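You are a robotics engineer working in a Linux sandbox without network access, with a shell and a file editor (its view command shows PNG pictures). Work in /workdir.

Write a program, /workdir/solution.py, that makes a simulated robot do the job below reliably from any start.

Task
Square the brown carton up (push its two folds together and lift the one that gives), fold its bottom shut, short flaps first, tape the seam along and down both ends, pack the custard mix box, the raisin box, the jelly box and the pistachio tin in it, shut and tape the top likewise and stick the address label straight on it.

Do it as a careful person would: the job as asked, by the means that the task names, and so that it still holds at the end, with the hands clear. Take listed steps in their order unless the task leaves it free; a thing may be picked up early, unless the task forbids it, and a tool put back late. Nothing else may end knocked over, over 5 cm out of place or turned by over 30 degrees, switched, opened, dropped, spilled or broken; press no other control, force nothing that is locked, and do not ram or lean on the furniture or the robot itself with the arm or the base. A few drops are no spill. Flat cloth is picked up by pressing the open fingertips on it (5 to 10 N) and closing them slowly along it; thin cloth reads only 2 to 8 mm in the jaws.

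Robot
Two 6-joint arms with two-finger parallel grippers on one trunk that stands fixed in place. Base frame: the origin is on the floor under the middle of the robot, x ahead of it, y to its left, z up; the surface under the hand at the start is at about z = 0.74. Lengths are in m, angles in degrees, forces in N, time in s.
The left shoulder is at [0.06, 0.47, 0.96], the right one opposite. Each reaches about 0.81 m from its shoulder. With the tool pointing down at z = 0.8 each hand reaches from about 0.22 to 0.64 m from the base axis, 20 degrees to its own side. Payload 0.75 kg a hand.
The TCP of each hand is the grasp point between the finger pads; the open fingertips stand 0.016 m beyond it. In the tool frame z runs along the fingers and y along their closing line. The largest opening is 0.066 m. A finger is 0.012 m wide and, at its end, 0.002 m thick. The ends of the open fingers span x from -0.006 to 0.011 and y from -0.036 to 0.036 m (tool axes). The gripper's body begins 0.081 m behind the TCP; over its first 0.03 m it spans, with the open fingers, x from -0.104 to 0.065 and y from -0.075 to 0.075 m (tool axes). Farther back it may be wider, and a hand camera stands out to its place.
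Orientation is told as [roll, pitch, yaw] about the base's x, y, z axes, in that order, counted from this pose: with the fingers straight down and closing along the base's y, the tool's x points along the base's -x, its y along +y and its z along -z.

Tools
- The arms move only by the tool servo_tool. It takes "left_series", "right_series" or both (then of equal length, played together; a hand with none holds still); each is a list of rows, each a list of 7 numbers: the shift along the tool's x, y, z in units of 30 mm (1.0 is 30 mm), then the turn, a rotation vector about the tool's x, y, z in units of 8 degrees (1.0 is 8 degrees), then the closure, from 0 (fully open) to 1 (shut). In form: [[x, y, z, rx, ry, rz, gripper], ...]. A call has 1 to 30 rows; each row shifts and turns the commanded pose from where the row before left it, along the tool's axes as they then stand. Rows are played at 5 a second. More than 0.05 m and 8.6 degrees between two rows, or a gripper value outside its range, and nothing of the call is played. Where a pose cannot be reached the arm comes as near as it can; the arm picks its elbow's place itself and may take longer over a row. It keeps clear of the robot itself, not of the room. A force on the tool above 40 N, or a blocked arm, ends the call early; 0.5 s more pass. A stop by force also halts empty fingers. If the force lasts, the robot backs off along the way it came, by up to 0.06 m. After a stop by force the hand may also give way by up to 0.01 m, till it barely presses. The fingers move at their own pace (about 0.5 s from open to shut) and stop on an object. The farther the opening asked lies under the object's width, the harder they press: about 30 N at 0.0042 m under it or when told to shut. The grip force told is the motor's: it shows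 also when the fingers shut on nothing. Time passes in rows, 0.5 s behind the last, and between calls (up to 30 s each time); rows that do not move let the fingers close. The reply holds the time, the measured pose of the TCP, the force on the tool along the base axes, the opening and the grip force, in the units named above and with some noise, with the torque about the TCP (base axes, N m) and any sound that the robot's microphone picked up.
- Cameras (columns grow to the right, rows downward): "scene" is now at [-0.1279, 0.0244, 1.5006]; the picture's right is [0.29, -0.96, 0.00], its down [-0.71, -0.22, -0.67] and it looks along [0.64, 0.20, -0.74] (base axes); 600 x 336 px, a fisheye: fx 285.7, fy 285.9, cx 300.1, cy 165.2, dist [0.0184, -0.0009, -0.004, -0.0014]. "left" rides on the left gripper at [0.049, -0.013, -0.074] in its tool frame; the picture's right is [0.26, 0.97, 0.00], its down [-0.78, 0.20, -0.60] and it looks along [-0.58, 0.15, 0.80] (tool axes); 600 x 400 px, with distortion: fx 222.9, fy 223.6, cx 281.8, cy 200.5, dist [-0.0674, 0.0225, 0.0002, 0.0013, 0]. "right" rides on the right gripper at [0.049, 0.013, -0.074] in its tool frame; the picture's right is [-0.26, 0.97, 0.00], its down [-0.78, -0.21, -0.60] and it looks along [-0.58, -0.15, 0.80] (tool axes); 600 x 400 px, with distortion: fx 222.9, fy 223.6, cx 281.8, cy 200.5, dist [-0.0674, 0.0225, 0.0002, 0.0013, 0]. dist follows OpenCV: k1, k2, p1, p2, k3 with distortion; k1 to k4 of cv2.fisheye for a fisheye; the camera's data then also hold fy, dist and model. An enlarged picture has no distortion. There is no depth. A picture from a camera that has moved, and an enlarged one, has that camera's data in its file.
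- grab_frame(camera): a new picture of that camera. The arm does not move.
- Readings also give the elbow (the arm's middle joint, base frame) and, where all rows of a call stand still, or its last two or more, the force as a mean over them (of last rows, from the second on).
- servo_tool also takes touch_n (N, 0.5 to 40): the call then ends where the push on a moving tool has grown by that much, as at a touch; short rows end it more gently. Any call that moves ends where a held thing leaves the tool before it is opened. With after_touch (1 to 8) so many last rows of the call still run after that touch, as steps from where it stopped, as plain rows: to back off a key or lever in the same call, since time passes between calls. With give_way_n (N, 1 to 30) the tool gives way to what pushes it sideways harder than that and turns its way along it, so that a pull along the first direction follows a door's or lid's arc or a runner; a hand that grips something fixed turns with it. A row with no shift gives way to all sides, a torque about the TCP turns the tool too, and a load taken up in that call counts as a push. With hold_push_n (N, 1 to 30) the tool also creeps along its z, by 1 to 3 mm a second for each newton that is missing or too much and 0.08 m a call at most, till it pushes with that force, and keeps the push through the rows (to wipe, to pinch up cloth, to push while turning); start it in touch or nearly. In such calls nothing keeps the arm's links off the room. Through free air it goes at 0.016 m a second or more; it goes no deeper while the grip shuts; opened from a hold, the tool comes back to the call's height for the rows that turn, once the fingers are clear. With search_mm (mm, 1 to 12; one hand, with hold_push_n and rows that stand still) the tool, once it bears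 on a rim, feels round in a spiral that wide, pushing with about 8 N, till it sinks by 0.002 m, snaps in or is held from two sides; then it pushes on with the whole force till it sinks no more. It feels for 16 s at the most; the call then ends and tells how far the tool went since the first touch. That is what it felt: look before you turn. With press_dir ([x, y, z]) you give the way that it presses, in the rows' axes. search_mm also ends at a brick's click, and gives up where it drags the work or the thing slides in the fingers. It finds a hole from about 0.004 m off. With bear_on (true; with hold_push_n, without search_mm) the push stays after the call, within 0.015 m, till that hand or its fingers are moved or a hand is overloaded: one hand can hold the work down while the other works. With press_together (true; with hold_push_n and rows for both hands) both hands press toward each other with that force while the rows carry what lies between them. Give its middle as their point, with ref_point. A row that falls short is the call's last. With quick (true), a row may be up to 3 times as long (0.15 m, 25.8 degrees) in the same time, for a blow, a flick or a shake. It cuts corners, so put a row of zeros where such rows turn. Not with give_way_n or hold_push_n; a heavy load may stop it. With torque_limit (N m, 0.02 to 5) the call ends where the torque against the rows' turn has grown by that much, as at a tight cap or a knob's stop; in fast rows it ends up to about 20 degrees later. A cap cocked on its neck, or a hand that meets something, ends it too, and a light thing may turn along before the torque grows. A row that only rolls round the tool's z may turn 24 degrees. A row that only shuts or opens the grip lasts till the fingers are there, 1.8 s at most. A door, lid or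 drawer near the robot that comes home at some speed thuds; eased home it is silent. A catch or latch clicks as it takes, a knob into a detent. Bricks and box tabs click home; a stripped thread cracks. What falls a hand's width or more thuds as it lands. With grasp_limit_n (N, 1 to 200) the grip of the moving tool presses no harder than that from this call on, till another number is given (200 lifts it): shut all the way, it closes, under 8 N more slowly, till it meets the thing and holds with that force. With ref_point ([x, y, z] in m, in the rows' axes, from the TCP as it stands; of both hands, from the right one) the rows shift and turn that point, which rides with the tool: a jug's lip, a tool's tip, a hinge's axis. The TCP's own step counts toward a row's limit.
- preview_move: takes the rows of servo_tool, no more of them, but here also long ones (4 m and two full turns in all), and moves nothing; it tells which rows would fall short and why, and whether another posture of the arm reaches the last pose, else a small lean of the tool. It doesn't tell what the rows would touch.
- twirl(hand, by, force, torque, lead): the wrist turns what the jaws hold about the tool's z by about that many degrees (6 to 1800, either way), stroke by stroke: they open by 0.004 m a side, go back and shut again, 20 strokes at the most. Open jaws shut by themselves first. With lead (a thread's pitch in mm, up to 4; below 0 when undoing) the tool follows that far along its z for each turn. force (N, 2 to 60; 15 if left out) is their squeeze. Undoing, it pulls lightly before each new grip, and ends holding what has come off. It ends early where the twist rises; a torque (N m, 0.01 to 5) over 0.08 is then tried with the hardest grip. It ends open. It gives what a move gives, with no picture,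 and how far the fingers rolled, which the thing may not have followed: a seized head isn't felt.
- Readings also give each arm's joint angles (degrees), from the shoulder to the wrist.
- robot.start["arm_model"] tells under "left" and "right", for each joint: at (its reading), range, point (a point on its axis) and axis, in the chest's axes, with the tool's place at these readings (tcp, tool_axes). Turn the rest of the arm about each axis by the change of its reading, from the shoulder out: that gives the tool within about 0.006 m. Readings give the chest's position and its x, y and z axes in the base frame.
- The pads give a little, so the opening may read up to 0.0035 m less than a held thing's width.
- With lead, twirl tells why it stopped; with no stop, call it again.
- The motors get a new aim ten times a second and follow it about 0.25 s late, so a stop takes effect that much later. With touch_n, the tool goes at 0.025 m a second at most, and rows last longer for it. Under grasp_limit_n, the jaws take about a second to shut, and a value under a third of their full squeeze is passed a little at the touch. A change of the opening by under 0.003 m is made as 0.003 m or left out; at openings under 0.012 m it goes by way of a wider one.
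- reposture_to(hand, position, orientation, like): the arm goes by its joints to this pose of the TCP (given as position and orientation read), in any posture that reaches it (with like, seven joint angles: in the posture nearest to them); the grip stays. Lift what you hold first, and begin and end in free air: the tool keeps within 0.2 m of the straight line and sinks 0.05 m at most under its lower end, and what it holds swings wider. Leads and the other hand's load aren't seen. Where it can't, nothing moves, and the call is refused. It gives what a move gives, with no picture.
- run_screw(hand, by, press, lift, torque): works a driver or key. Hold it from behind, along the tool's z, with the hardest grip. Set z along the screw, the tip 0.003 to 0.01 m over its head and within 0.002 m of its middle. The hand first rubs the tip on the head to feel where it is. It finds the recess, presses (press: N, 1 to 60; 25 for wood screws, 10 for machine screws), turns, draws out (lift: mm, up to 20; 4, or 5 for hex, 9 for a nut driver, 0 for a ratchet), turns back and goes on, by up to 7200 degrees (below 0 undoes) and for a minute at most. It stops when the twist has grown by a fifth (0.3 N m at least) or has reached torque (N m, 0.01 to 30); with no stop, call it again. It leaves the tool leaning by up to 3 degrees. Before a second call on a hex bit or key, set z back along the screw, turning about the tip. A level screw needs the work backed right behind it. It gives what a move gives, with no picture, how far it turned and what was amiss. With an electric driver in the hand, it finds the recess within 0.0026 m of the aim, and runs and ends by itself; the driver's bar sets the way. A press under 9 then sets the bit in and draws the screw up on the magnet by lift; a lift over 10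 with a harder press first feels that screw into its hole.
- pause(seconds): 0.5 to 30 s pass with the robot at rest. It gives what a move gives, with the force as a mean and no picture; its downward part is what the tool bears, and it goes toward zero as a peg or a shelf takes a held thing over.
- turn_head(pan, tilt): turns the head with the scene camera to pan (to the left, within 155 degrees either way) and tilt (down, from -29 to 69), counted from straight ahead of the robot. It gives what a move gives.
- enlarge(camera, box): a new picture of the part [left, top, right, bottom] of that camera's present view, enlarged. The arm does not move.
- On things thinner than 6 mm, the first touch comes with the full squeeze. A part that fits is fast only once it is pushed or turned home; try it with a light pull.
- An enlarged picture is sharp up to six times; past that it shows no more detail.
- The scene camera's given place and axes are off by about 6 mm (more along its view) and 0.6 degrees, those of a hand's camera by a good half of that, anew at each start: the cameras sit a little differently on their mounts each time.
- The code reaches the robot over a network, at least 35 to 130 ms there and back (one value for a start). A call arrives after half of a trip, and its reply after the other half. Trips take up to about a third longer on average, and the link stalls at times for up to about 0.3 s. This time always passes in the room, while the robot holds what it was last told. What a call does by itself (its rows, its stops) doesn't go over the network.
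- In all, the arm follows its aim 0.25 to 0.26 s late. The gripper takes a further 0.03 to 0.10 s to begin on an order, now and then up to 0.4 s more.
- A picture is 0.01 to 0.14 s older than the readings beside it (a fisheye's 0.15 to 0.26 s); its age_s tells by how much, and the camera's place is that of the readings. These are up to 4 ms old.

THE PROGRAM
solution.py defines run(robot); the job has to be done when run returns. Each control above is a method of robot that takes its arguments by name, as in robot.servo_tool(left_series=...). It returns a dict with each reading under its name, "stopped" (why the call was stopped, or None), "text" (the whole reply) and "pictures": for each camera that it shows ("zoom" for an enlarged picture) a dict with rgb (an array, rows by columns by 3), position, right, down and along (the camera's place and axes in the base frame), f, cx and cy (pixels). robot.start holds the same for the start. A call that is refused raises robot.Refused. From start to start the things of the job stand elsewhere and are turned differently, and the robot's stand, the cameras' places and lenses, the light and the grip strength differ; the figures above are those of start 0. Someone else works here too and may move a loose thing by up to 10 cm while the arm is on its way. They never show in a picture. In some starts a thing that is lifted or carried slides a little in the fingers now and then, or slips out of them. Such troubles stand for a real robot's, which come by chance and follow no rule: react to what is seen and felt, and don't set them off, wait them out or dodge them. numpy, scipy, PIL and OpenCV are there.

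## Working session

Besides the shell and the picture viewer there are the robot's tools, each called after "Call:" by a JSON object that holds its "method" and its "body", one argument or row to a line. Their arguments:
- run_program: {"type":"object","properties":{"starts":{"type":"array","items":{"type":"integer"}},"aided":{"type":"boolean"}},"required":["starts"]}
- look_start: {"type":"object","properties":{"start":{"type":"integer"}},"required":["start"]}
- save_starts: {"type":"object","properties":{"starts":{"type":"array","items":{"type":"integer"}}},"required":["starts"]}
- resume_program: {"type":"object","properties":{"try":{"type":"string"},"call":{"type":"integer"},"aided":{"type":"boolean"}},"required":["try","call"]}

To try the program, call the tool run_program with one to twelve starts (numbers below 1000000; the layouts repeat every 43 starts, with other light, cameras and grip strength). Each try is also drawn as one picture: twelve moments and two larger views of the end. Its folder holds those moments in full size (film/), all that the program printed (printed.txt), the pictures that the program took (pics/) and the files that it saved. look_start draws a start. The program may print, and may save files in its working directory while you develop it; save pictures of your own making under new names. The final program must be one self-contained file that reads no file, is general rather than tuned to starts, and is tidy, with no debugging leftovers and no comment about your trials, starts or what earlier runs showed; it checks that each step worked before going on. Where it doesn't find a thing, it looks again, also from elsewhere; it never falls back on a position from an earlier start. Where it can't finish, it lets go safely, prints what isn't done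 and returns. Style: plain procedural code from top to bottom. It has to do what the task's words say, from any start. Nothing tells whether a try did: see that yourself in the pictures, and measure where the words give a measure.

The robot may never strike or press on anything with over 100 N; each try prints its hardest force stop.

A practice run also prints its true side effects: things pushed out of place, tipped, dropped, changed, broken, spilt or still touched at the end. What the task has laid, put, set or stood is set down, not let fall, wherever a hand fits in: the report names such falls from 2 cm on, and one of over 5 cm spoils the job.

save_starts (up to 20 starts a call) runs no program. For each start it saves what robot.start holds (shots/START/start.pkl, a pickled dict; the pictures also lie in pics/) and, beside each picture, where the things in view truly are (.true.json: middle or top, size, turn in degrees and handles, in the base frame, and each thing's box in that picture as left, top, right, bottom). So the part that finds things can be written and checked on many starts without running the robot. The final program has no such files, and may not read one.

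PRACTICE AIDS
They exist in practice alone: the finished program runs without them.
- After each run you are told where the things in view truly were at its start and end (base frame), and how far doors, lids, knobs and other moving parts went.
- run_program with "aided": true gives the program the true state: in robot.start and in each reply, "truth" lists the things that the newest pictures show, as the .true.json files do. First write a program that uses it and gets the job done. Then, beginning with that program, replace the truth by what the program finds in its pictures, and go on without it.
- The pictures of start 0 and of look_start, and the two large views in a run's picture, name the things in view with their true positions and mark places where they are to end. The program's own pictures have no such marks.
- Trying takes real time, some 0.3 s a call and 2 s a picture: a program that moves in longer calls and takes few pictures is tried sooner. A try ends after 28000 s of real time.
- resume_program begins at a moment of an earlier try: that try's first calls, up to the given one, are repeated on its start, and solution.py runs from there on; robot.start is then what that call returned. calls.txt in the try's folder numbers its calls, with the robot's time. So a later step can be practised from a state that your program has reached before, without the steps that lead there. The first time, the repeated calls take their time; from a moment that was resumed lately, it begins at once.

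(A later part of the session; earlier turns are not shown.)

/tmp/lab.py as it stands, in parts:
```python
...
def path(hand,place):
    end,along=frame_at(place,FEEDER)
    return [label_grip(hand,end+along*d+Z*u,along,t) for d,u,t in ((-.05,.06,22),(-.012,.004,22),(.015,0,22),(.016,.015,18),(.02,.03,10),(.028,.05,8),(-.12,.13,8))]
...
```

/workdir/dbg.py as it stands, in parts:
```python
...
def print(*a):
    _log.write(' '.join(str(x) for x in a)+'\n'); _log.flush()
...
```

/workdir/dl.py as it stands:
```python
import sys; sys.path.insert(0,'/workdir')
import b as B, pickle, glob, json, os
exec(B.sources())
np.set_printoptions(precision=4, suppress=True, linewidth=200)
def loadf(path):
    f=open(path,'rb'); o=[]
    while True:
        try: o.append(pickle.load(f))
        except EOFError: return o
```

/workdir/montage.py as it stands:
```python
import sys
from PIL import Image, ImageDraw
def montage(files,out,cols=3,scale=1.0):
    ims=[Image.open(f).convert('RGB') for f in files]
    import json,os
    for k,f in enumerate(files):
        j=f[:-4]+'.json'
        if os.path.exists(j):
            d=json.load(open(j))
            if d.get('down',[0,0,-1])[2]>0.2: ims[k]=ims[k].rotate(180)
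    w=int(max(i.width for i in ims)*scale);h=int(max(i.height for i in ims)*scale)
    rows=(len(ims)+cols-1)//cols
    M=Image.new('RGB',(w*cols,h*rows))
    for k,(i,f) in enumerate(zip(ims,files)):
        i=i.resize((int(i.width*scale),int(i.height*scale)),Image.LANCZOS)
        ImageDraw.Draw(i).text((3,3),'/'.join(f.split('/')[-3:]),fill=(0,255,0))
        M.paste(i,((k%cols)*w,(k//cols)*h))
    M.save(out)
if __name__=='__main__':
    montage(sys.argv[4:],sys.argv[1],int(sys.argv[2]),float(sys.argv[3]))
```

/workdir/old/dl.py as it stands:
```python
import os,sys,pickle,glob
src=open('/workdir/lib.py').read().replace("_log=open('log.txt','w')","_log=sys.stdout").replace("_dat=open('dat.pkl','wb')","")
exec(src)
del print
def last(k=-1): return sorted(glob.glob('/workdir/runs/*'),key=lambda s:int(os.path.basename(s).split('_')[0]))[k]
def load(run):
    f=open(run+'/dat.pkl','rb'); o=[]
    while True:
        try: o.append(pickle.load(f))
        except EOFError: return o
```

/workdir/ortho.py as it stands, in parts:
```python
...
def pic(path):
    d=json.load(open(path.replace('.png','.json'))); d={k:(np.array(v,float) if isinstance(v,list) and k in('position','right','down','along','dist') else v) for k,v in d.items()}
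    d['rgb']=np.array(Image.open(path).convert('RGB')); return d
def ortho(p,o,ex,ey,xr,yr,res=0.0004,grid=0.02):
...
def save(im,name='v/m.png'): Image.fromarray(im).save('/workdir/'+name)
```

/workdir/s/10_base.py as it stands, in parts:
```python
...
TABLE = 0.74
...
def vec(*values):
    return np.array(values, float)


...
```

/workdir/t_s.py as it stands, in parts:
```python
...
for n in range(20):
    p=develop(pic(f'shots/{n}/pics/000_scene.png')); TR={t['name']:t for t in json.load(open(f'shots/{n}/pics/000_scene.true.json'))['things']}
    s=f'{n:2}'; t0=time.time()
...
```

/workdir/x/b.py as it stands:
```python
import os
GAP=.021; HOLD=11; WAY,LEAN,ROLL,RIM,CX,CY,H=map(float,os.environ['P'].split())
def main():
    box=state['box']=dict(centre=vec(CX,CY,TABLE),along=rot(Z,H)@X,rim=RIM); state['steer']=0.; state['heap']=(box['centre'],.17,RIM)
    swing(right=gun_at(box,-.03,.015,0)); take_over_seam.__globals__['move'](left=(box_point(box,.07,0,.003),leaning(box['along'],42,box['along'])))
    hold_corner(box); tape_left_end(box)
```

```bash
cd /workdir && cat dbg.py tail.py x/k.py; cat ed.py; cat rd.py; cat ll.sh last.sh sm.sh
```

```text
# ======== debugging layer
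import pickle, traceback, copy
np.set_printoptions(precision=4, suppress=True, linewidth=220)
_log=open('log.txt','w'); _dat=open('dat.pkl','wb'); TR={}; CALL=[0]
def print(*a):
    _log.write(' '.join(str(x) for x in a)+'\n'); _log.flush()
class Spy:
    def __init__(s,r): s.r=r; s.start=r.start; s.Refused=r.Refused; s.take(r.start)
    def take(s,r):
        if 'truth' in r: TR.update({t['name']:t for t in r['truth']})
    def __getattr__(s,n):
        def f(**k):
            dump()
            r=getattr(s.r,n)(**k); CALL[0]+=1; s.take(r)
            short=[(a,b) for a,b in r.items() if 'out of reach' in a]
            if short: print('SHORT',CALL[0],short)
            if r.get('stopped'): print('STOP',CALL[0],r['stopped'][:110])
            std=('heard','right joints','left joints','time_s','left_','right_','chest','head','pictures','text','truth','stopped','taken')
            o={a:b for a,b in r.items() if not a.startswith(std+('stops so far',))}
            if o and n!='enlarge': print('   R',CALL[0],str(o)[:200])
            return r
        return f
def dump():
    if 'reply' in state:
        keep={k:v for k,v in state.items() if k not in('robot','reply') and not k.startswith('pic')}
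        pickle.dump((CALL[0],copy.deepcopy(arms),{k:v for k,v in state['reply'].items() if k not in('pictures','text','arm_model')},dict(TR),keep),_dat); _dat.flush()
LAST={}
def ints(v): return ','.join(str(int(round(x))) for x in v)
def brief(tag=''):
    s=f'[{CALL[0]}] {tag}'
    for h in HANDS:
        p,R=read_pose(h); c=arms[h]['aim']
        if np.linalg.norm(LAST.get(h,0)-c[0])>1e-4: s+=f' |{h[0]} '+ints((p-Z*TABLE)*1000)+' e'+ints((p-c[0])*1000)+' F'+ints(read_force(h))
        LAST[h]=c[0]
    print(s)
def T(n=''): return TR['brown carton'+(' '+n if n else '')]
def has(n): return 'brown carton '+n in TR
def wall():
    for n,t in TR.items():
        if 'wall' in n: return t['now'] if 'back' not in n else round(180-t['now'],1)
def fl(w='bottom'):
    if isinstance(w,dict): w='top' if w['rim']<.15 else 'bottom'
    if not has('inside'): return ''
    return ' '.join(f"{n[0]}={T(n+f' {w} flap')['now']:.0f}" for n in('left','right','front','back') if has(n+f' {w} flap'))+f" w={wall()} c={ints(vec(*T('inside')['top'])*1000)} {T('inside')['yaw']:.0f}"
def truebox():
    t=T('inside'); u=vec(-cos(t['yaw']),-sin(t['yaw']),0); u*=np.sign(u[1]); c=vec(*t['top']); c[2]=TABLE
    return c+u*(-.075*cos(wall())),u,np.cross(u,Z)
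def tr(*names):
    for n,t in TR.items():
        if not names or any(x in n for x in names): print('   T',{k:v for k,v in t.items() if k not in('box','shut_open','moves')})
def shot(point,half=70,cam='scene'):
    p=grab(cam); return enlarge(p,point,half/p['f']*np.linalg.norm(point-p['position']))
def restore():
    if 'SAVED' in globals():
        a,k,t=pickle.loads(bytes.fromhex(SAVED)); [arms[h].update(a[h]) for h in a]; state.update(k)
        for n,v in t.items(): TR.setdefault(n,v)
def tbox(rim):
    c,u,_=truebox(); return dict(centre=c,along=u,rim=rim)

NSEEN=[0]
def seen(p,shape_at,numbers,share,count):
    shape=shape_at(numbers); im=p['rgb'].copy(); f,n=contour(p,shape,4)
    if f:
        for u,v in project(p,contour_points(shape,f)): cv2.circle(im,(int(round(u)),int(round(v))),1,(0,255,255),-1)
    NSEEN[0]+=1; cv2.imwrite(f'seen_{NSEEN[0]:02}.jpg',im[...,::-1]); numbers=np.array(numbers)
    print(f'[{CALL[0]}] seen {NSEEN[0]} {p["camera"]}',ints(numbers[:2]*1000),np.round(numbers[2:],1),f'{share:.2f}',count)

def gun_note(tag):
    if 'red tape gun' not in TR or 'box' not in state: return brief(tag)
    t=TR['red tape gun']; c=vec(*t['centre']); d=unit(c-vec(*t['handles'][0])); P,R=read_pose('right'); hint=R@held_gun(state['gun'])[1][:,2]; best=None
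    for a in np.arange(0,360,.5):
        n=rot(d,a)@unit(np.cross(d,X+Y*.1)); gx=rot(n,-10.3)@d
        e=abs(np.degrees(np.arccos(np.clip(n[2],-1,1)))-t['tilt'])+2*(1-n@hint)+abs(wrap(heading(gx)-t['yaw'],180))*.02
        if best is None or e<best[0]: best=(e,np.column_stack([gx,np.cross(n,gx),n]))
    M=best[1]; b,u,a=truebox(); o=c+M@ROLLER-b-Z*state['box']['rim']; e=P-arms['right']['aim'][0]; E=np.array([u,a,Z])
    print(f"[{CALL[0]}] {tag} true={ints(E@o*1000)} dR={ints(rotvec((R@held_gun(state['gun'])[1]).T@M))} c={ints(b[:2]*1000)}")

def run(robot):
    robot=Spy(robot)
    try:
        wake_up(robot); restore(); main()
    except Exception: print(traceback.format_exc()[-800:])
    dump()
    if not state.get('keep'): robot.r.turn_head(pan=150,tilt=-20)
def where(): return '<'.join(f'{f.name}:{f.lineno}' for f in traceback.extract_tb(__import__('sys').exc_info()[2])[::-1][:5])
def inbox(n):
    t=TR[n]; c,u,a=truebox(); o=vec(*t['centre'])-c; return f"IN {n[:4]} uvz={ints(vec(o@u,o@a,o[2])*1000)} yaw={wrap(t['yaw']-heading(u),180):.0f} tilt={t.get('tilt')}"
def lab():
    t=TR['address label']; c,u,a=truebox(); o=vec(*t['centre'])-c
    return f"LAB uvz={ints(vec(o@u,o@a,o[2])*1000)} yaw={wrap(t['yaw']-heading(u),90):.0f} tilt={t.get('tilt')} z={t['foot_top_z']} c={ints(c[:2]*1000)}"
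def stages(a=0,b=99):
    for i,s in list(enumerate(STEPS))[a:b]:
        print(f'== {i} {s[0]} [{CALL[0]}] t={state["reply"]["time_s"]}')
        if not achieve(*s): print('GAVE UP'); return
    print(f'== END [{CALL[0]}] t={state["reply"]["time_s"]}'); state['keep']=True
import glob
def rep(old,new,count=1):
    hits=[f for f in sorted(glob.glob('/workdir/s/*.py')) if old in open(f).read()]
    n=sum(open(f).read().count(old) for f in hits)
    assert n==count,(n,old)
    for f in hits:
        s=open(f).read(); open(f,'w').write(s.replace(old,new))
def fn(name,new):
    import re
    for f in sorted(glob.glob('/workdir/s/*.py')):
        s=open(f).read(); m=re.search(r'^def '+name+r'\(.*?(?=^\S|\Z)',s,re.S|re.M)
        if m:
            m=re.search(r'^def '+name+r'\([^\n]*\n(?:(?:[ \t][^\n]*)?\n)*',s,re.M)
            tail='\n\n' if m.end()<len(s) else ''
            open(f,'w').write(s[:m.start()]+(new.strip('\n')+'\n'+tail if new.strip() else '')+s[m.end():]); return
    raise KeyError(name)
import sys,pickle,glob,numpy as np
from dl import *
def recs(run):
    f=open(glob.glob(f'/workdir/runs/{run}')[0]+'/dat.pkl','rb'); o={}
    while True:
        try: x=pickle.load(f); o[x[0]]=x
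        except EOFError: return o
if __name__=='__main__':
    R=recs(sys.argv[1])
    for c in range(int(sys.argv[2]),int(sys.argv[3])+1):
        _,A,r,T,K=R[c]; arms.update(A); state['reply']=r; s=f'{c} t={r["time_s"]:.0f}'
        for h in (sys.argv[4:] or HANDS):
            p=read_pose(h)[0]; f=lambda v:','.join(str(int(round(x))) for x in v)
            s+=f' |{h[0]} {f((p-Z*TABLE)*1000)} e{f((p-A[h]["aim"][0])*1000)} F{f(read_force(h))} q{f(told_joints(h))} g{read_gap(h)*1000:.0f}'
        print(s,r.get('heard',''),(r.get('stopped') or '')[:40])
#!/bin/bash
# ll.sh N PATTERN [width]: filtered logs of the last N runs
for R in $(ls -d runs/* | sort -V | tail -$1); do echo "## $R"; grep -E "$2|STOP|SHORT|Error|Refused" $R/log.txt | cut -c1-${3:-150}; done
#!/bin/bash
cut -c1-${1:-110} $(ls -d runs/* | tail -1)/log.txt
#!/bin/bash
# sm.sh "1 2 3" cols scale [run]: montage of the program's overlays
R=${4:-$(ls -d runs/* | sort -V | tail -1)}
rm -f v/m.png
python3 montage.py v/m.png ${2:-3} ${3:-0.7} $(for n in $1; do ls $R/seen_$(printf %02d $n).jpg; done)
```

```bash
cd /workdir && ls runs | tail -14; ls runs/093_start25 | head; grep -n -E 'TROUBLE|GAVE|END|STAGE|SHORT|take |over |down|packed|touched' runs/093_start25/printed.txt | cut -c1-260 | tail -50
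```

```text
091_start16
092_start14
093_start10
093_start14
093_start20
093_start21
093_start22
093_start23
093_start24
093_start25
093_start26
093_start27
093_start4
093_start7
calls.txt
dat.pkl
film
film.png
log.txt
pics
printed.txt
seen_01.jpg
seen_02.jpg
seen_03.jpg
```

```bash
cd /workdir && awk '/== 7/,0' runs/093_start25/log.txt | cut -c1-230; cat runs/093_start25/printed.txt | cut -c1-300 | head -20
```

```text
== 7 pack the jelly box [474] t=903.2
[476] seen 46 scene 376,-211 [118.7   0.2  -7.5  -1.3 -14.8 -28.5] 0.89 217
[476] stands l=-1 r=0 f=-15 b=-28 w=89.9 c=365,-209,748 -62 |r 298,-639,263 e-2,1,3 F3,-2,2
[478] seen 47 left 468,238 [154.    0.8] 1.00 71
  lies [0.1 0.4] 1.0 70
[485] take jelly box 0.0493 |l 467,239,23 e-1,1,-1 F-2,1,3
[488] over 0.0493 |l 291,-36,70 e1,-1,-2 F3,-8,-2
[491] down |l 290,-37,16 e0,-2,5 F-3,7,4
[497] seen 48 right 294,-39 [0.2 0.7] 1.00 54
  lies [-0.2 -0.4] 1.0 46
[504] take jelly box 0.0493 |l 326,498,265 e-4,-2,5 F2,0,0 |r 295,-39,16 e0,0,1 F0,-1,4
STOP 505 stopped in row 4 (right hand): the held thing left the tool; the commanded pose is now the measured one
TROUBLE [505] pack the jelly box: a move was stopped in row 4 (right hand): the held thing left the tool; the commanded pose is now the measured one play:245<move:271<take_goods:1547<pack:1620<attempt:1867
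[517] seen 49 scene 376,-211 [118.7   0.2  -7.5  -1.3 -14.7 -28.5] 0.89 216
[517] stands l=-1 r=0 f=-15 b=-28 w=89.9 c=365,-209,748 -62 |r 299,-640,259 e-1,0,-1 F1,-2,2
packed? jelly box 0.0 [  0.2927  -0.1779 120.    ]
[522] seen 50 scene 291,-43 [-0.1  0.7] 1.00 47
[524] seen 51 scene 291,-57 [1.4 0.7] 0.30 12
[526] seen 52 scene 291,-43 [-0.1  0.7] 1.00 47
[529] seen 53 right 293,-44 [0.2 0.7] 1.00 52
  lies [0. 0.] 0.0 0
[536] seen 54 right 377,-32 [29.4  0.7] 0.18 7
[540] seen 55 scene 384,-39 [-0.3  0.7] 1.00 46
[543] seen 56 right 389,-41 [-0.1  0.7] 1.00 46
STOP 544 stopped in row 2 (right hand): the force on the tool passed its limit at 60 N (the readings are from after the
TROUBLE [544] pack the jelly box: a move was stopped in row 2 (right hand): the force on the tool passed its limit at 60 N (the readings are from after the stop); the commanded pose is now the measured one play:245<move:271<take_g
[557] seen 57 scene 374,-215 [121.4   0.4  -8.3  -1.  -14.4 -28.4] 0.93 210
[557] stands l=2 r=-0 f=-15 b=-28 w=89.9 c=363,-213,748 -59
[560] seen 58 right 339,-52 [29.4  0.7] 0.11 7
[564] seen 59 scene 386,-40 [-0.4  0.7] 1.00 46
[567] seen 60 right 389,-41 [0.  0.7] 1.00 53
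STOP 568 stopped in row 2 (right hand): the force on the tool passed its limit at 48 N (the readings are from after the
TROUBLE [568] pack the jelly box: a move was stopped in row 2 (right hand): the force on the tool passed its limit at 48 N (the readings are from after the stop); the commanded pose is now the measured one play:245<move:271<take_g
[581] seen 61 scene 373,-217 [120.5   0.3  -8.2  -1.2 -14.6 -28.4] 0.93 211
[581] stands l=0 r=-0 f=-15 b=-28 w=89.9 c=363,-215,748 -60
[584] seen 62 right 342,-50 [29.9  0.7] 0.10 6
[588] seen 63 scene 386,-40 [-0.4  0.7] 1.00 46
STOP 590 stopped in row 4 (right hand): the force on the tool passed its limit at 40 N (the readings are from after the
TROUBLE [590] pack the jelly box: a move was stopped in row 4 (right hand): the force on the tool passed its limit at 40 N (the readings are from after the stop); the commanded pose is now the measured one play:245<swing:311<take_
GAVE UP
```

```bash
cd /workdir && awk '/== 9/,0' runs/093_start21/log.txt | grep -v true= | cut -c1-170; echo; awk '/== 3/,0' runs/093_start23/log.txt | cut -c1-170
```

```text
== 9 shut and tape the top [481] t=918.2
[483] seen 44 scene 373,-222 [119.6   0.4  -9.4  -0.5 -18.9 -28.8] 0.90 233
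[483] stands l=0 r=0 f=-20 b=-29 w=89.7 c=374,-219,748 -60 |r 296,-628,253 e-4,12,-7 F3,-3,2
  lies [0.1 0.3] 0.89 180
[490] 0 l=5 r=1 f=-20 b=-29 w=89.7 c=374,-219,748 -60 |l 319,-127,167 e0,0,2 F-2,7,1 |r 409,-288,173 e-1,-1,0 F5,3,0
[491] 20 l=22 r=21 f=-20 b=-29 w=89.7 c=374,-219,748 -60 |l 328,-145,163 e-1,0,2 F-3,7,2 |r 398,-268,169 e0,-2,0 F1,-3,3
[492] 45 l=46 r=40 f=-20 b=-29 w=89.7 c=374,-219,748 -60 |l 339,-164,148 e0,-2,3 F-3,6,5 |r 389,-250,157 e2,-4,0 F2,-3,4
[493] 70 l=73 r=57 f=-20 b=-29 w=89.7 c=374,-219,748 -60 |l 343,-173,124 e13,4,2 F0,4,5 |r 393,-232,144 e0,-4,0 F-4,-6,3
[494] 97 l=102 r=74 f=-20 b=-29 w=89.7 c=375,-219,748 -60 |l 320,-184,98 e3,0,-2 F0,2,4 |r 402,-215,127 e0,-2,-1 F-4,-5,4
[495] 97 l=102 r=97 f=-20 b=-29 w=89.7 c=375,-219,748 -60 |r 402,-211,101 e3,-3,0 F1,0,4
[496] l=94 r=97 f=-20 b=-29 w=89.7 c=375,-219,748 -60 |l 276,-106,156 e3,1,-3 F2,-6,-3
SHORT 497 [('left hand out of reach, approached as far as the arm can', "row 10 (row 10: the arm can't take that pose from this posture; short by 0.01 m and 4.0 degrees)"
   R 497 {'left hand out of reach, approached as far as the arm can': "row 10 (row 10: the arm can't take that pose from this posture; short by 0.01 m and 4.0 degrees)"}
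[502] pinch 0.0024 |l 254,-215,148 e-1,0,0 F0,6,4
[503] l=94 r=98 f=-20 b=53 w=89.7 c=374,-220,748 -60 |l 306,-186,136 e-1,-1,3 F0,-1,4
[504] l=87 r=88 f=-20 b=54 w=89.7 c=374,-220,748 -60 |r 454,-184,173 e3,-1,2 F-7,-4,0
[505] -18.948482221920603 l=87 r=88 f=-20 b=57 w=89.7 c=374,-220,748 -60 |l 308,-185,133 e0,0,0 F0,-2,10 |r 432,-193,170 e-1,0,-1 F8,5,1
[506] -1.4742411109603015 l=88 r=88 f=1 b=59 w=89.7 c=374,-220,748 -60 |l 308,-185,132 e1,1,-1 F-5,-8,9 |r 414,-205,174 e-4,-2,-2 F10,4,1
[507] 15 l=88 r=88 f=20 b=59 w=89.7 c=374,-220,748 -60 |l 308,-184,132 e1,1,-1 F-3,-6,11 |r 398,-213,171 e-4,-2,-5 F10,7,0
[508] 30 l=88 r=88 f=34 b=60 w=89.7 c=373,-221,748 -61 |l 308,-185,131 e1,1,-2 F-3,-7,9 |r 387,-221,166 e-2,-3,-4 F12,7,0
[509] 42 l=88 r=88 f=47 b=60 w=89.7 c=373,-221,748 -61 |l 308,-185,131 e1,1,-2 F-5,-4,10 |r 378,-226,159 e-2,-3,-4 F11,6,2
[510] 52 l=88 r=88 f=57 b=60 w=89.7 c=373,-221,748 -61 |l 308,-185,131 e1,1,-2 F-3,-2,10 |r 372,-230,147 e-4,-4,-1 F6,1,7
[511] l=88 r=88 f=61 b=58 w=89.7 c=373,-221,748 -61 |l 307,-185,132 e0,0,0 F-6,4,8 |r 370,-231,139 e-6,-5,-2 F5,1,6
[513] l=88 r=88 f=61 b=57 w=89.7 c=373,-221,748 -61 |l 277,-93,148 e1,-1,-3 F2,-4,-4
[514] l=90 r=90 f=90 b=90 w=89.7 c=373,-221,748 -61 |r 371,-229,112 e-4,-2,3 F-6,-7,35
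[522] seen 45 scene 369,-220 [118.4   0.4] 0.87 117
[525] seen 46 right 449,-604 [354.4] 0.79 96
  lies [-0.3  0.1] 0.85 95
[532] gun 0.022 11.8 |l 337,-160,115 e-1,1,5 F-4,6,23 |r 408,-616,8 e0,2,-2 F2,0,4
[535] gun 0.0218 30.8 |r 402,-619,162 e-6,-2,-3 F2,0,-8
[541] seen 47 scene 639,44635 [ 0.2  0.   0.  -0. ] 0.57 116
[541] seen 48 right 639,44635 [ 0.2  0.   0.  -0. ] 0.57 116
[594] seen 49 scene 372,-223 [118.5  -1.4] 0.80 149
  tape 0.43 [1.1 1.2 1.2 1.1 1.2 1.2 1.2 1.1 1.2 1.2 1.1 1.2 1.1 1.1]
  tape 0.47 [0.7 0.7 0.7 0.7 0.7]
  tape 0.49 [0.9 0.9 0.9 0.9 0.9]
[599] sealed l=90 r=90 f=90 b=90 w=89.7 c=373,-221,748 -61 |l 327,498,264 e-3,-2,4 F1,0,0 |r 296,-639,259 e-4,1,-1 F4,-3,1
== 10 take the label [599] t=1149.6
[601] seen 50 scene 372,-223 [118.5  -1.5] 0.80 149
[601] stands l=90 r=90 f=90 b=90 w=89.7 c=373,-221,748 -61
[603] seen 51 scene 585,35 [17.7] 0.97 71
  lies [1.2 0.4] 0.98 54
  lies [-5.2 -0.4] 0.3 7
== 11 stick the label on [619] t=1174.0
[621] seen 52 scene 371,-222 [118.9   1.1] 0.78 114
[627] seen 53 scene 360,-272 [121.   25.2  29.6] 0.82 71
slip [-0.0035 -0.0034 -2.1617]
TROUBLE [632] stick the label on: the left hand cannot reach [ 0.329 -0.211  0.922] commands:212<play:225<move:271<press:1698<stick_label:1718
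[642] seen 54 scene 370,-239 [139.2  -1.9] 0.77 147
[647] seen 55 scene 376,-288 [143.4  23.2  28.4] 1.00 88
slip [-0.0055 -0.002  -4.2314]
TROUBLE [651] stick the label on: the left hand cannot reach [ 0.326 -0.244  0.91 ] swing:298<stick_label:1716<label_carton:1836<attempt:1867
[661] seen 56 scene 390,-256 [140.    0.4] 0.83 152
[665] seen 57 scene 394,-305 [144.5  24.1  28.8] 0.99 89
slip [-0.0067 -0.0029 -4.5331]
TROUBLE [669] stick the label on: the left hand cannot reach [ 0.346 -0.262  0.91 ] swing:298<stick_label:1716<label_carton:1836<attempt:1867
[679] seen 58 scene 410,-276 [139.7   0.5] 0.83 154
TROUBLE [679] stick the label on: the right hand cannot reach [ 0.408 -0.316  0.955] swing:298<stick_label:1701<label_carton:1836<attempt:1867
GAVE UP

== 3 turn the carton over [246] t=476.5
[248] seen 20 scene 392,-218 [125.7  -1.8] 0.80 148
[250] seen 21 scene 393,-218 [125.9  -1.4] 0.80 148
  lies [ 0.4 -0.1] 0.78 110
[256] l=90 r=90 f=90 b=90 w=89.7 c=362,-206,917 -61 |l 379,-104,148 e4,0,2 F-3,8,2 |r 362,-309,148 e0,-1,2 F4,-3,-1
[257] l=90 r=90 f=90 b=90 w=89.7 c=338,-194,918 -69 |l 369,-94,147 e4,1,1 F-4,9,2 |r 324,-295,148 e1,-1,2 F2,-4,-2
[258] l=90 r=90 f=90 b=90 w=89.7 c=314,-181,918 -76 |l 359,-85,147 e5,1,1 F-4,10,2 |r 286,-278,149 e1,0,3 F1,0,0
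[259] l=90 r=90 f=90 b=90 w=89.7 c=291,-167,919 -85 |l 349,-78,147 e7,2,1 F-4,10,2 |r 250,-259,150 e2,1,4 F2,0,-1
[264] seen 22 scene 263,-165 [100.   -6.1] 0.61 67
[266] seen 23 scene 263,-165 [100.  -6.] 0.61 67
[268] seen 24 scene 263,-165 [100.   -6.1] 0.60 65
  lies [-0.   0.2] 0.64 63
[274] l=90 r=90 f=90 b=90 w=89.7 c=258,-162,907 -82 |l 316,-69,151 e5,4,5 F-2,14,6 |r 224,-256,146 e-6,3,0 F-13,-14,13
[275] l=90 r=90 f=90 b=90 w=89.6 c=266,-162,909 -84 |l 327,-71,152 e5,4,6 F-4,16,6 |r 229,-255,148 e-8,5,2 F-15,-14,20
[276] l=90 r=90 f=90 b=90 w=89.6 c=276,-161,911 -85 |l 338,-72,153 e6,6,7 F-4,18,8 |r 237,-253,152 e-5,7,6 F-17,-18,25
[277] l=90 r=90 f=90 b=90 w=89.6 c=285,-162,912 -89 |l 352,-74,153 e10,6,7 F-4,18,5 |r 242,-250,154 e-6,10,8 F-20,-15,27
[282] seen 25 scene 270,-164 [105.3  -5.9] 0.63 69
[284] seen 26 scene 270,-164 [105.3  -6. ] 0.61 67
[286] seen 27 scene 270,-164 [105.3  -5.9] 0.63 69
  lies [-0.   0.2] 0.67 66
[292] l=90 r=90 f=90 b=90 w=89.6 c=267,-163,909 -76 |l 316,-66,149 e6,3,3 F-2,11,2 |r 242,-261,145 e0,1,-1 F-5,-7,2
[293] l=90 r=90 f=90 b=90 w=89.6 c=273,-164,911 -78 |l 325,-69,149 e4,4,3 F-2,10,3 |r 244,-261,145 e0,1,-1 F-5,-8,2
[294] l=90 r=90 f=90 b=90 w=89.6 c=279,-165,912 -81 |l 336,-72,151 e4,4,5 F-3,12,5 |r 246,-260,145 e0,1,-1 F-6,-10,7
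[295] l=90 r=90 f=90 b=90 w=89.6 c=288,-167,913 -83 |l 349,-77,150 e6,3,4 F-4,12,4 |r 250,-259,146 e3,1,0 F-3,-6,3
[300] seen 28 scene 264,-163 [102.4  -6.4] 0.58 64
[302] seen 29 scene 265,-167 [102.4  -5.5] 0.54 60
[304] seen 30 scene 265,-164 [102.3  -6.7] 0.55 61
[307] seen 31 scene 264,-163 [102.4  -6.4] 0.59 64
  lies [-0.3  0.6] 0.6 59
[313] l=90 r=90 f=90 b=90 w=89.5 c=260,-160,908 -80 |l 317,-65,148 e7,5,2 F-3,13,5 |r 231,-256,145 e-3,3,-1 F-10,-11,9
[314] l=90 r=90 f=90 b=90 w=89.5 c=267,-161,910 -82 |l 327,-68,150 e7,5,4 F-4,17,6 |r 235,-256,147 e-4,4,1 F-13,-14,17
[315] l=90 r=90 f=90 b=90 w=89.5 c=277,-161,912 -84 |l 340,-70,150 e8,6,4 F-4,19,7 |r 241,-254,151 e-3,6,5 F-14,-15,22
[316] l=90 r=90 f=90 b=90 w=89.5 c=286,-163,913 -86 |l 352,-74,151 e9,6,5 F-5,19,9 |r 246,-254,153 e-2,7,7 F-16,-16,27
TROUBLE [319] turn the carton over: the carton cannot be brought into place bring_to:1757<turn_over:1810<attempt:1867
[332] seen 32 scene 270,-163 [105.8  -6.1] 0.61 67
[334] seen 33 scene 270,-163 [105.8  -6.1] 0.61 67
[336] seen 34 scene 270,-163 [105.8  -6.1] 0.60 66
[338] seen 35 scene 272,-172 [105.9   0.6] 0.55 62
[341] seen 36 scene 272,-172 [105.9   0.2] 0.56 63
[344] seen 37 right 271,-169 [105.9  -3.4] 0.70 81
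[349] seen 38 left 270,-172 [105.7  -3.6] 0.51 79
TROUBLE [351] turn the carton over: the carton is not to be seen find:662<find_carton:853<find_again:869<bring_to:1747<turn_over:1810
[364] seen 39 scene 272,-172 [105.9   0.5] 0.54 61
[367] seen 40 scene 272,-172 [105.9   0.4] 0.54 61
[370] seen 41 right 271,-169 [105.8  -3.2] 0.69 84
[375] seen 42 left 270,-172 [105.7  -3.4] 0.50 77
TROUBLE [377] turn the carton over: the carton is not to be seen find:662<find_carton:853<find_again:869<turn_over:1809<attempt:1867
[390] seen 43 scene 270,-163 [105.8  -6.1] 0.61 67
[392] seen 44 scene 272,-172 [105.9   0.5] 0.55 62
[395] seen 45 scene 272,-172 [105.9   0.4] 0.54 61
[398] seen 46 right 271,-169 [105.9  -3.3] 0.67 80
[403] seen 47 left 270,-172 [105.6  -2.8] 0.50 78
TROUBLE [405] turn the carton over: the carton is not to be seen find:662<find_carton:853<find_again:869<bring_to:1747<turn_over:1810
GAVE UP
```

```bash
cd /workdir && ./sm.sh "20 22 25 28 35 37" 3 0.6 runs/093_start23; python3 rd.py 093_start23 252 268 | cut -c1-200
```

```text
252 t=482 |l 348,-17,216 e-4,-1,0 F-3,3,0 q46,24,92,62,50,-91 g66 |r 389,-362,218 e-3,2,2 F0,0,2 q8,-4,113,18,68,-81 g66  
253 t=482 |l 348,-17,216 e-4,-1,0 F-3,3,0 q46,24,92,62,50,-91 g66 |r 389,-362,218 e-3,2,2 F0,0,2 q8,-4,113,18,68,-81 g66  
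254 t=484 |l 393,-71,146 e1,2,0 F-4,4,1 q46,42,75,64,48,-92 g66 |r 393,-362,146 e0,2,0 F1,-1,2 q8,3,120,21,56,-86 g66  
255 t=486 |l 389,-117,148 e4,0,2 F-6,11,2 q50,48,63,59,47,-82 g66 |r 400,-322,146 e0,-2,0 F-2,-7,1 q14,6,117,20,54,-79 g66  
256 t=488 |l 379,-104,148 e4,0,2 F-3,8,2 q48,49,61,58,55,-87 g66 |r 362,-309,148 e0,-1,2 F4,-3,-1 q19,-2,126,19,48,-67 g66  
257 t=489 |l 369,-94,147 e4,1,1 F-4,9,2 q48,51,58,57,64,-90 g66 |r 324,-295,148 e1,-1,2 F2,-4,-2 q26,-8,133,16,44,-51 g66  
258 t=491 |l 359,-85,147 e5,1,1 F-4,10,2 q47,54,52,55,72,-92 g66 |r 286,-278,149 e1,0,3 F1,0,0 q36,-14,139,10,41,-29 g66  
259 t=493 |l 349,-78,147 e7,2,1 F-4,10,2 q47,57,45,54,80,-94 g66 |r 250,-259,150 e2,1,4 F2,0,-1 q48,-17,142,1,39,-3 g66  
260 t=494 |l 372,-46,141 e0,0,-5 F4,-5,-2 q43,57,46,54,84,-97 g66 |r 218,-295,149 e0,-1,3 F2,2,-1 q48,-27,150,0,42,-3 g66  
261 t=496 |l 369,25,214 e1,1,-2 F5,-5,-2 q37,40,65,53,87,-101 g66 |r 217,-295,219 e-1,-1,3 F0,0,-3 q48,-35,140,0,59,-2 g66  
262 t=501 |l 330,498,260 e0,-2,0 F3,-1,2 q-6,-16,116,-1,81,-4 g66 |r 299,-643,251 e-1,-3,-9 F-3,3,-2 q-37,-10,111,2,82,-38 g66  
263 t=501 |l 330,498,260 e0,-2,0 F3,-1,2 q-6,-16,116,-1,81,-4 g66 |r 299,-643,251 e-1,-3,-9 F-3,3,-2 q-37,-10,111,2,82,-38 g66  
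264 t=501 |l 330,498,260 e0,-2,0 F3,-1,2 q-6,-16,116,-1,81,-4 g66 |r 299,-643,251 e-1,-3,-9 F-3,3,-2 q-37,-10,111,2,82,-38 g66  
265 t=501 |l 330,498,260 e0,-2,0 F3,-1,2 q-6,-16,116,-1,81,-4 g66 |r 299,-643,251 e-1,-3,-9 F-3,3,-2 q-37,-10,111,2,82,-38 g66  
266 t=501 |l 330,498,260 e0,-2,0 F3,-1,2 q-6,-16,116,-1,81,-4 g66 |r 299,-643,251 e-1,-3,-9 F-3,3,-2 q-37,-10,111,2,82,-38 g66  
267 t=501 |l 330,498,260 e0,-2,0 F3,-1,2 q-6,-16,116,-1,81,-4 g66 |r 299,-643,251 e-1,-3,-9 F-3,3,-2 q-37,-10,111,2,82,-38 g66  
268 t=501 |l 330,498,260 e0,-2,0 F3,-1,2 q-6,-16,116,-1,81,-4 g66 |r 299,-643,251 e-1,-3,-9 F-3,3,-2 q-37,-10,111,2,82,-38 g66  
```

View /workdir/v/m.png

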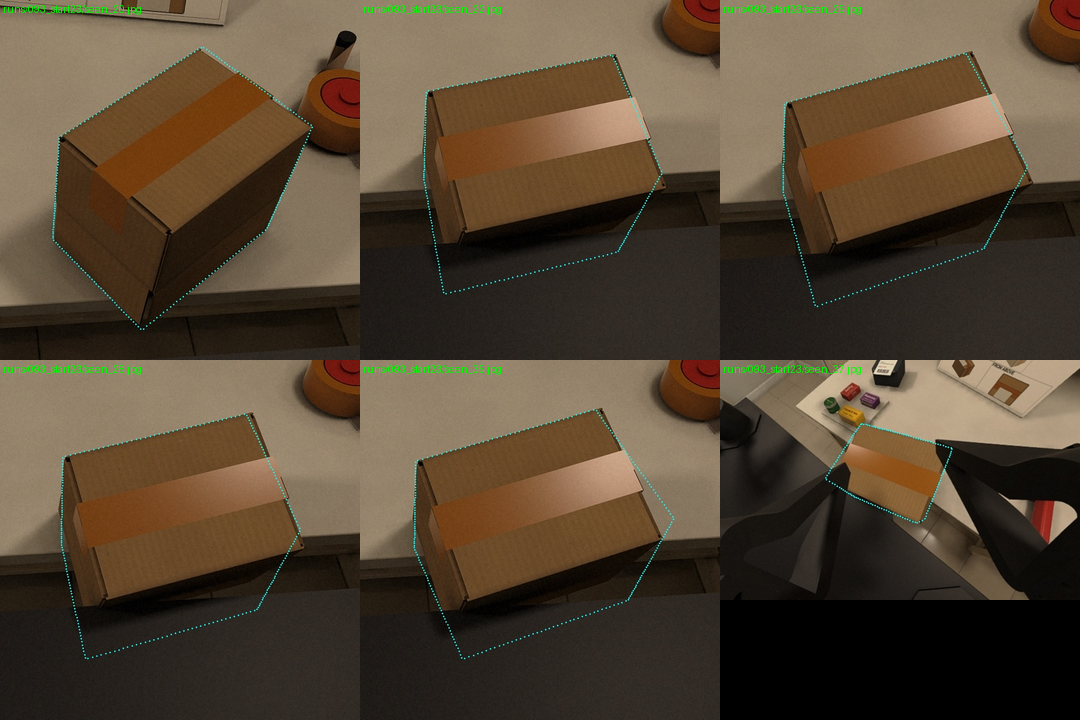

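```bash
cd /workdir && cat dl.py; ls shots | wc -l; ls shots | sort -n | tr '\n' ' '; cat ortho.py | head -30; ls runs/093_start23/pics | head -8
```

```text
import sys; sys.path.insert(0,'/workdir')
import b as B, pickle, glob, json, os
exec(B.sources())
np.set_printoptions(precision=4, suppress=True, linewidth=200)
def loadf(path):
    f=open(path,'rb'); o=[]
    while True:
        try: o.append(pickle.load(f))
        except EOFError: return o
20
0 1 2 3 4 5 6 7 8 9 10 11 12 13 14 15 16 17 18 19 from dl import *
import json
from PIL import Image
def pic(path):
    d=json.load(open(path.replace('.png','.json'))); d={k:(np.array(v,float) if isinstance(v,list) and k in('position','right','down','along','dist') else v) for k,v in d.items()}
    d['rgb']=np.array(Image.open(path).convert('RGB')); return d
def ortho(p,o,ex,ey,xr,yr,res=0.0004,grid=0.02):
    xs=np.arange(xr[0],xr[1],res); ys=np.arange(yr[1],yr[0],-res); A,B=np.meshgrid(xs,ys)
    uv=project(p,o+A[...,None]*ex+B[...,None]*ey).astype(np.float32)
    im=cv2.remap(p['rgb'],uv[...,0],uv[...,1],cv2.INTER_LINEAR)
    if grid:
        ov=im.copy()
        for x in np.arange(np.ceil(xr[0]/grid),xr[1]/grid)*grid:
            c=int((x-xr[0])/res); cv2.line(ov,(c,0),(c,len(ys)),(0,255,255),1); cv2.putText(im,str(int(round(x*1000))),(c+2,12),0,.35,(0,0,255))
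        for y in np.arange(np.ceil(yr[0]/grid),yr[1]/grid)*grid:
            c=int((yr[1]-y)/res); cv2.line(ov,(0,c),(len(xs),c),(0,255,255),1); cv2.putText(im,str(int(round(y*1000))),(2,c-2),0,.35,(0,0,255))
        im=(im*.7+ov*.3).astype(np.uint8)
    return im
def save(im,name='v/m.png'): Image.fromarray(im).save('/workdir/'+name)
000_left.json
000_left.png
000_right.json
000_right.png
000_scene.json
000_scene.png
004_scene.json
004_scene.png
```

```bash
cd /workdir && cat > /tmp/edge.py <<'E'
from ortho import *
rows=[]
starts={}
for d in sorted(glob.glob('/workdir/runs/*_start*')):
    n=int(d.split('start')[1])
    f=sorted(glob.glob(d+'/pics/00[1-9]_scene.png'))
    if f and os.path.exists(d+'/pics/000_scene.png'): starts[n]=f[0]
ims=[]
for n in sorted(starts):
    p=pic(starts[n])
    im=ortho(p,vec(0,0,TABLE),-Y,X,(-0.45,0.75),(0.10,0.34),res=0.003,grid=0)
    g=im.astype(float).max(2); xs=np.arange(0.34,0.10,-0.003)
    prof=np.median(g,1)
    out=[]
    for cols in (slice(0,100),slice(130,260),slice(300,400)):
        pr=np.median(g[:,cols],1); top=np.median(pr[:15]); k=np.argmax(pr<0.6*top); out.append(int(xs[k]*1000))
    print(n,out)
    for x in (0.18,0.22,0.26): cv2.line(im,(0,int((0.34-x)/0.003)),(30,int((0.34-x)/0.003)),(0,255,255),1)
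    cv2.putText(im,str(n),(35,14),0,.5,(0,0,255)); ims.append(im)
while len(ims)%3: ims.append(ims[0]*0)
save(np.vstack([np.hstack(ims[i:i+3]) for i in range(0,len(ims),3)]))
E
PYTHONPATH=. python3 /tmp/edge.py
```

```text
Traceback (most recent call last):
  File "/tmp/edge.py", line 1, in <module>
    from ortho import *
  File "/workdir/ortho.py", line 1, in <module>
    from dl import *
  File "/workdir/dl.py", line 3, in <module>
    exec(B.sources())
    ~~~~^^^^^^^^^^^^^
  File "<string>", line 1, in <module>
ModuleNotFoundError: No module named 'cv2'
```

View /workdir/v/m.png

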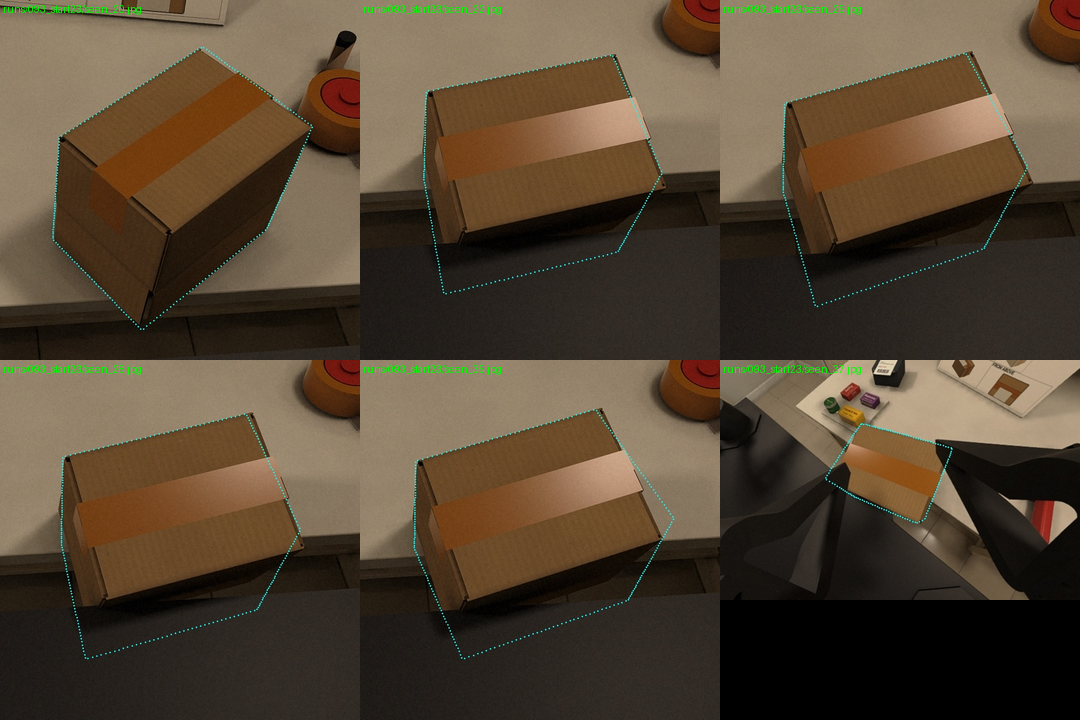

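```bash
cd /workdir && PYTHONPATH=.:$PYTHONPATH python3 /tmp/edge.py
```

```text
0 [225, 222, 219]
1 [249, 246, 249]
3 [249, 246, 246]
4 [246, 243, 246]
5 [213, 216, 222]
6 [207, 204, 204]
7 [240, 243, 249]
8 [243, 252, 252]
9 [246, 246, 249]
10 [207, 207, 210]
11 [231, 225, 225]
12 [225, 225, 228]
13 [237, 234, 234]
14 [219, 219, 216]
15 [210, 216, 222]
16 [216, 219, 228]
17 [240, 249, 252]
18 [222, 222, 225]
19 [216, 210, 213]
20 [255, 255, 258]
21 [231, 228, 228]
22 [213, 213, 216]
23 [307, 307, 310]
24 [231, 231, 231]
25 [216, 210, 210]
26 [246, 246, 252]
27 [240, 246, 252]
```

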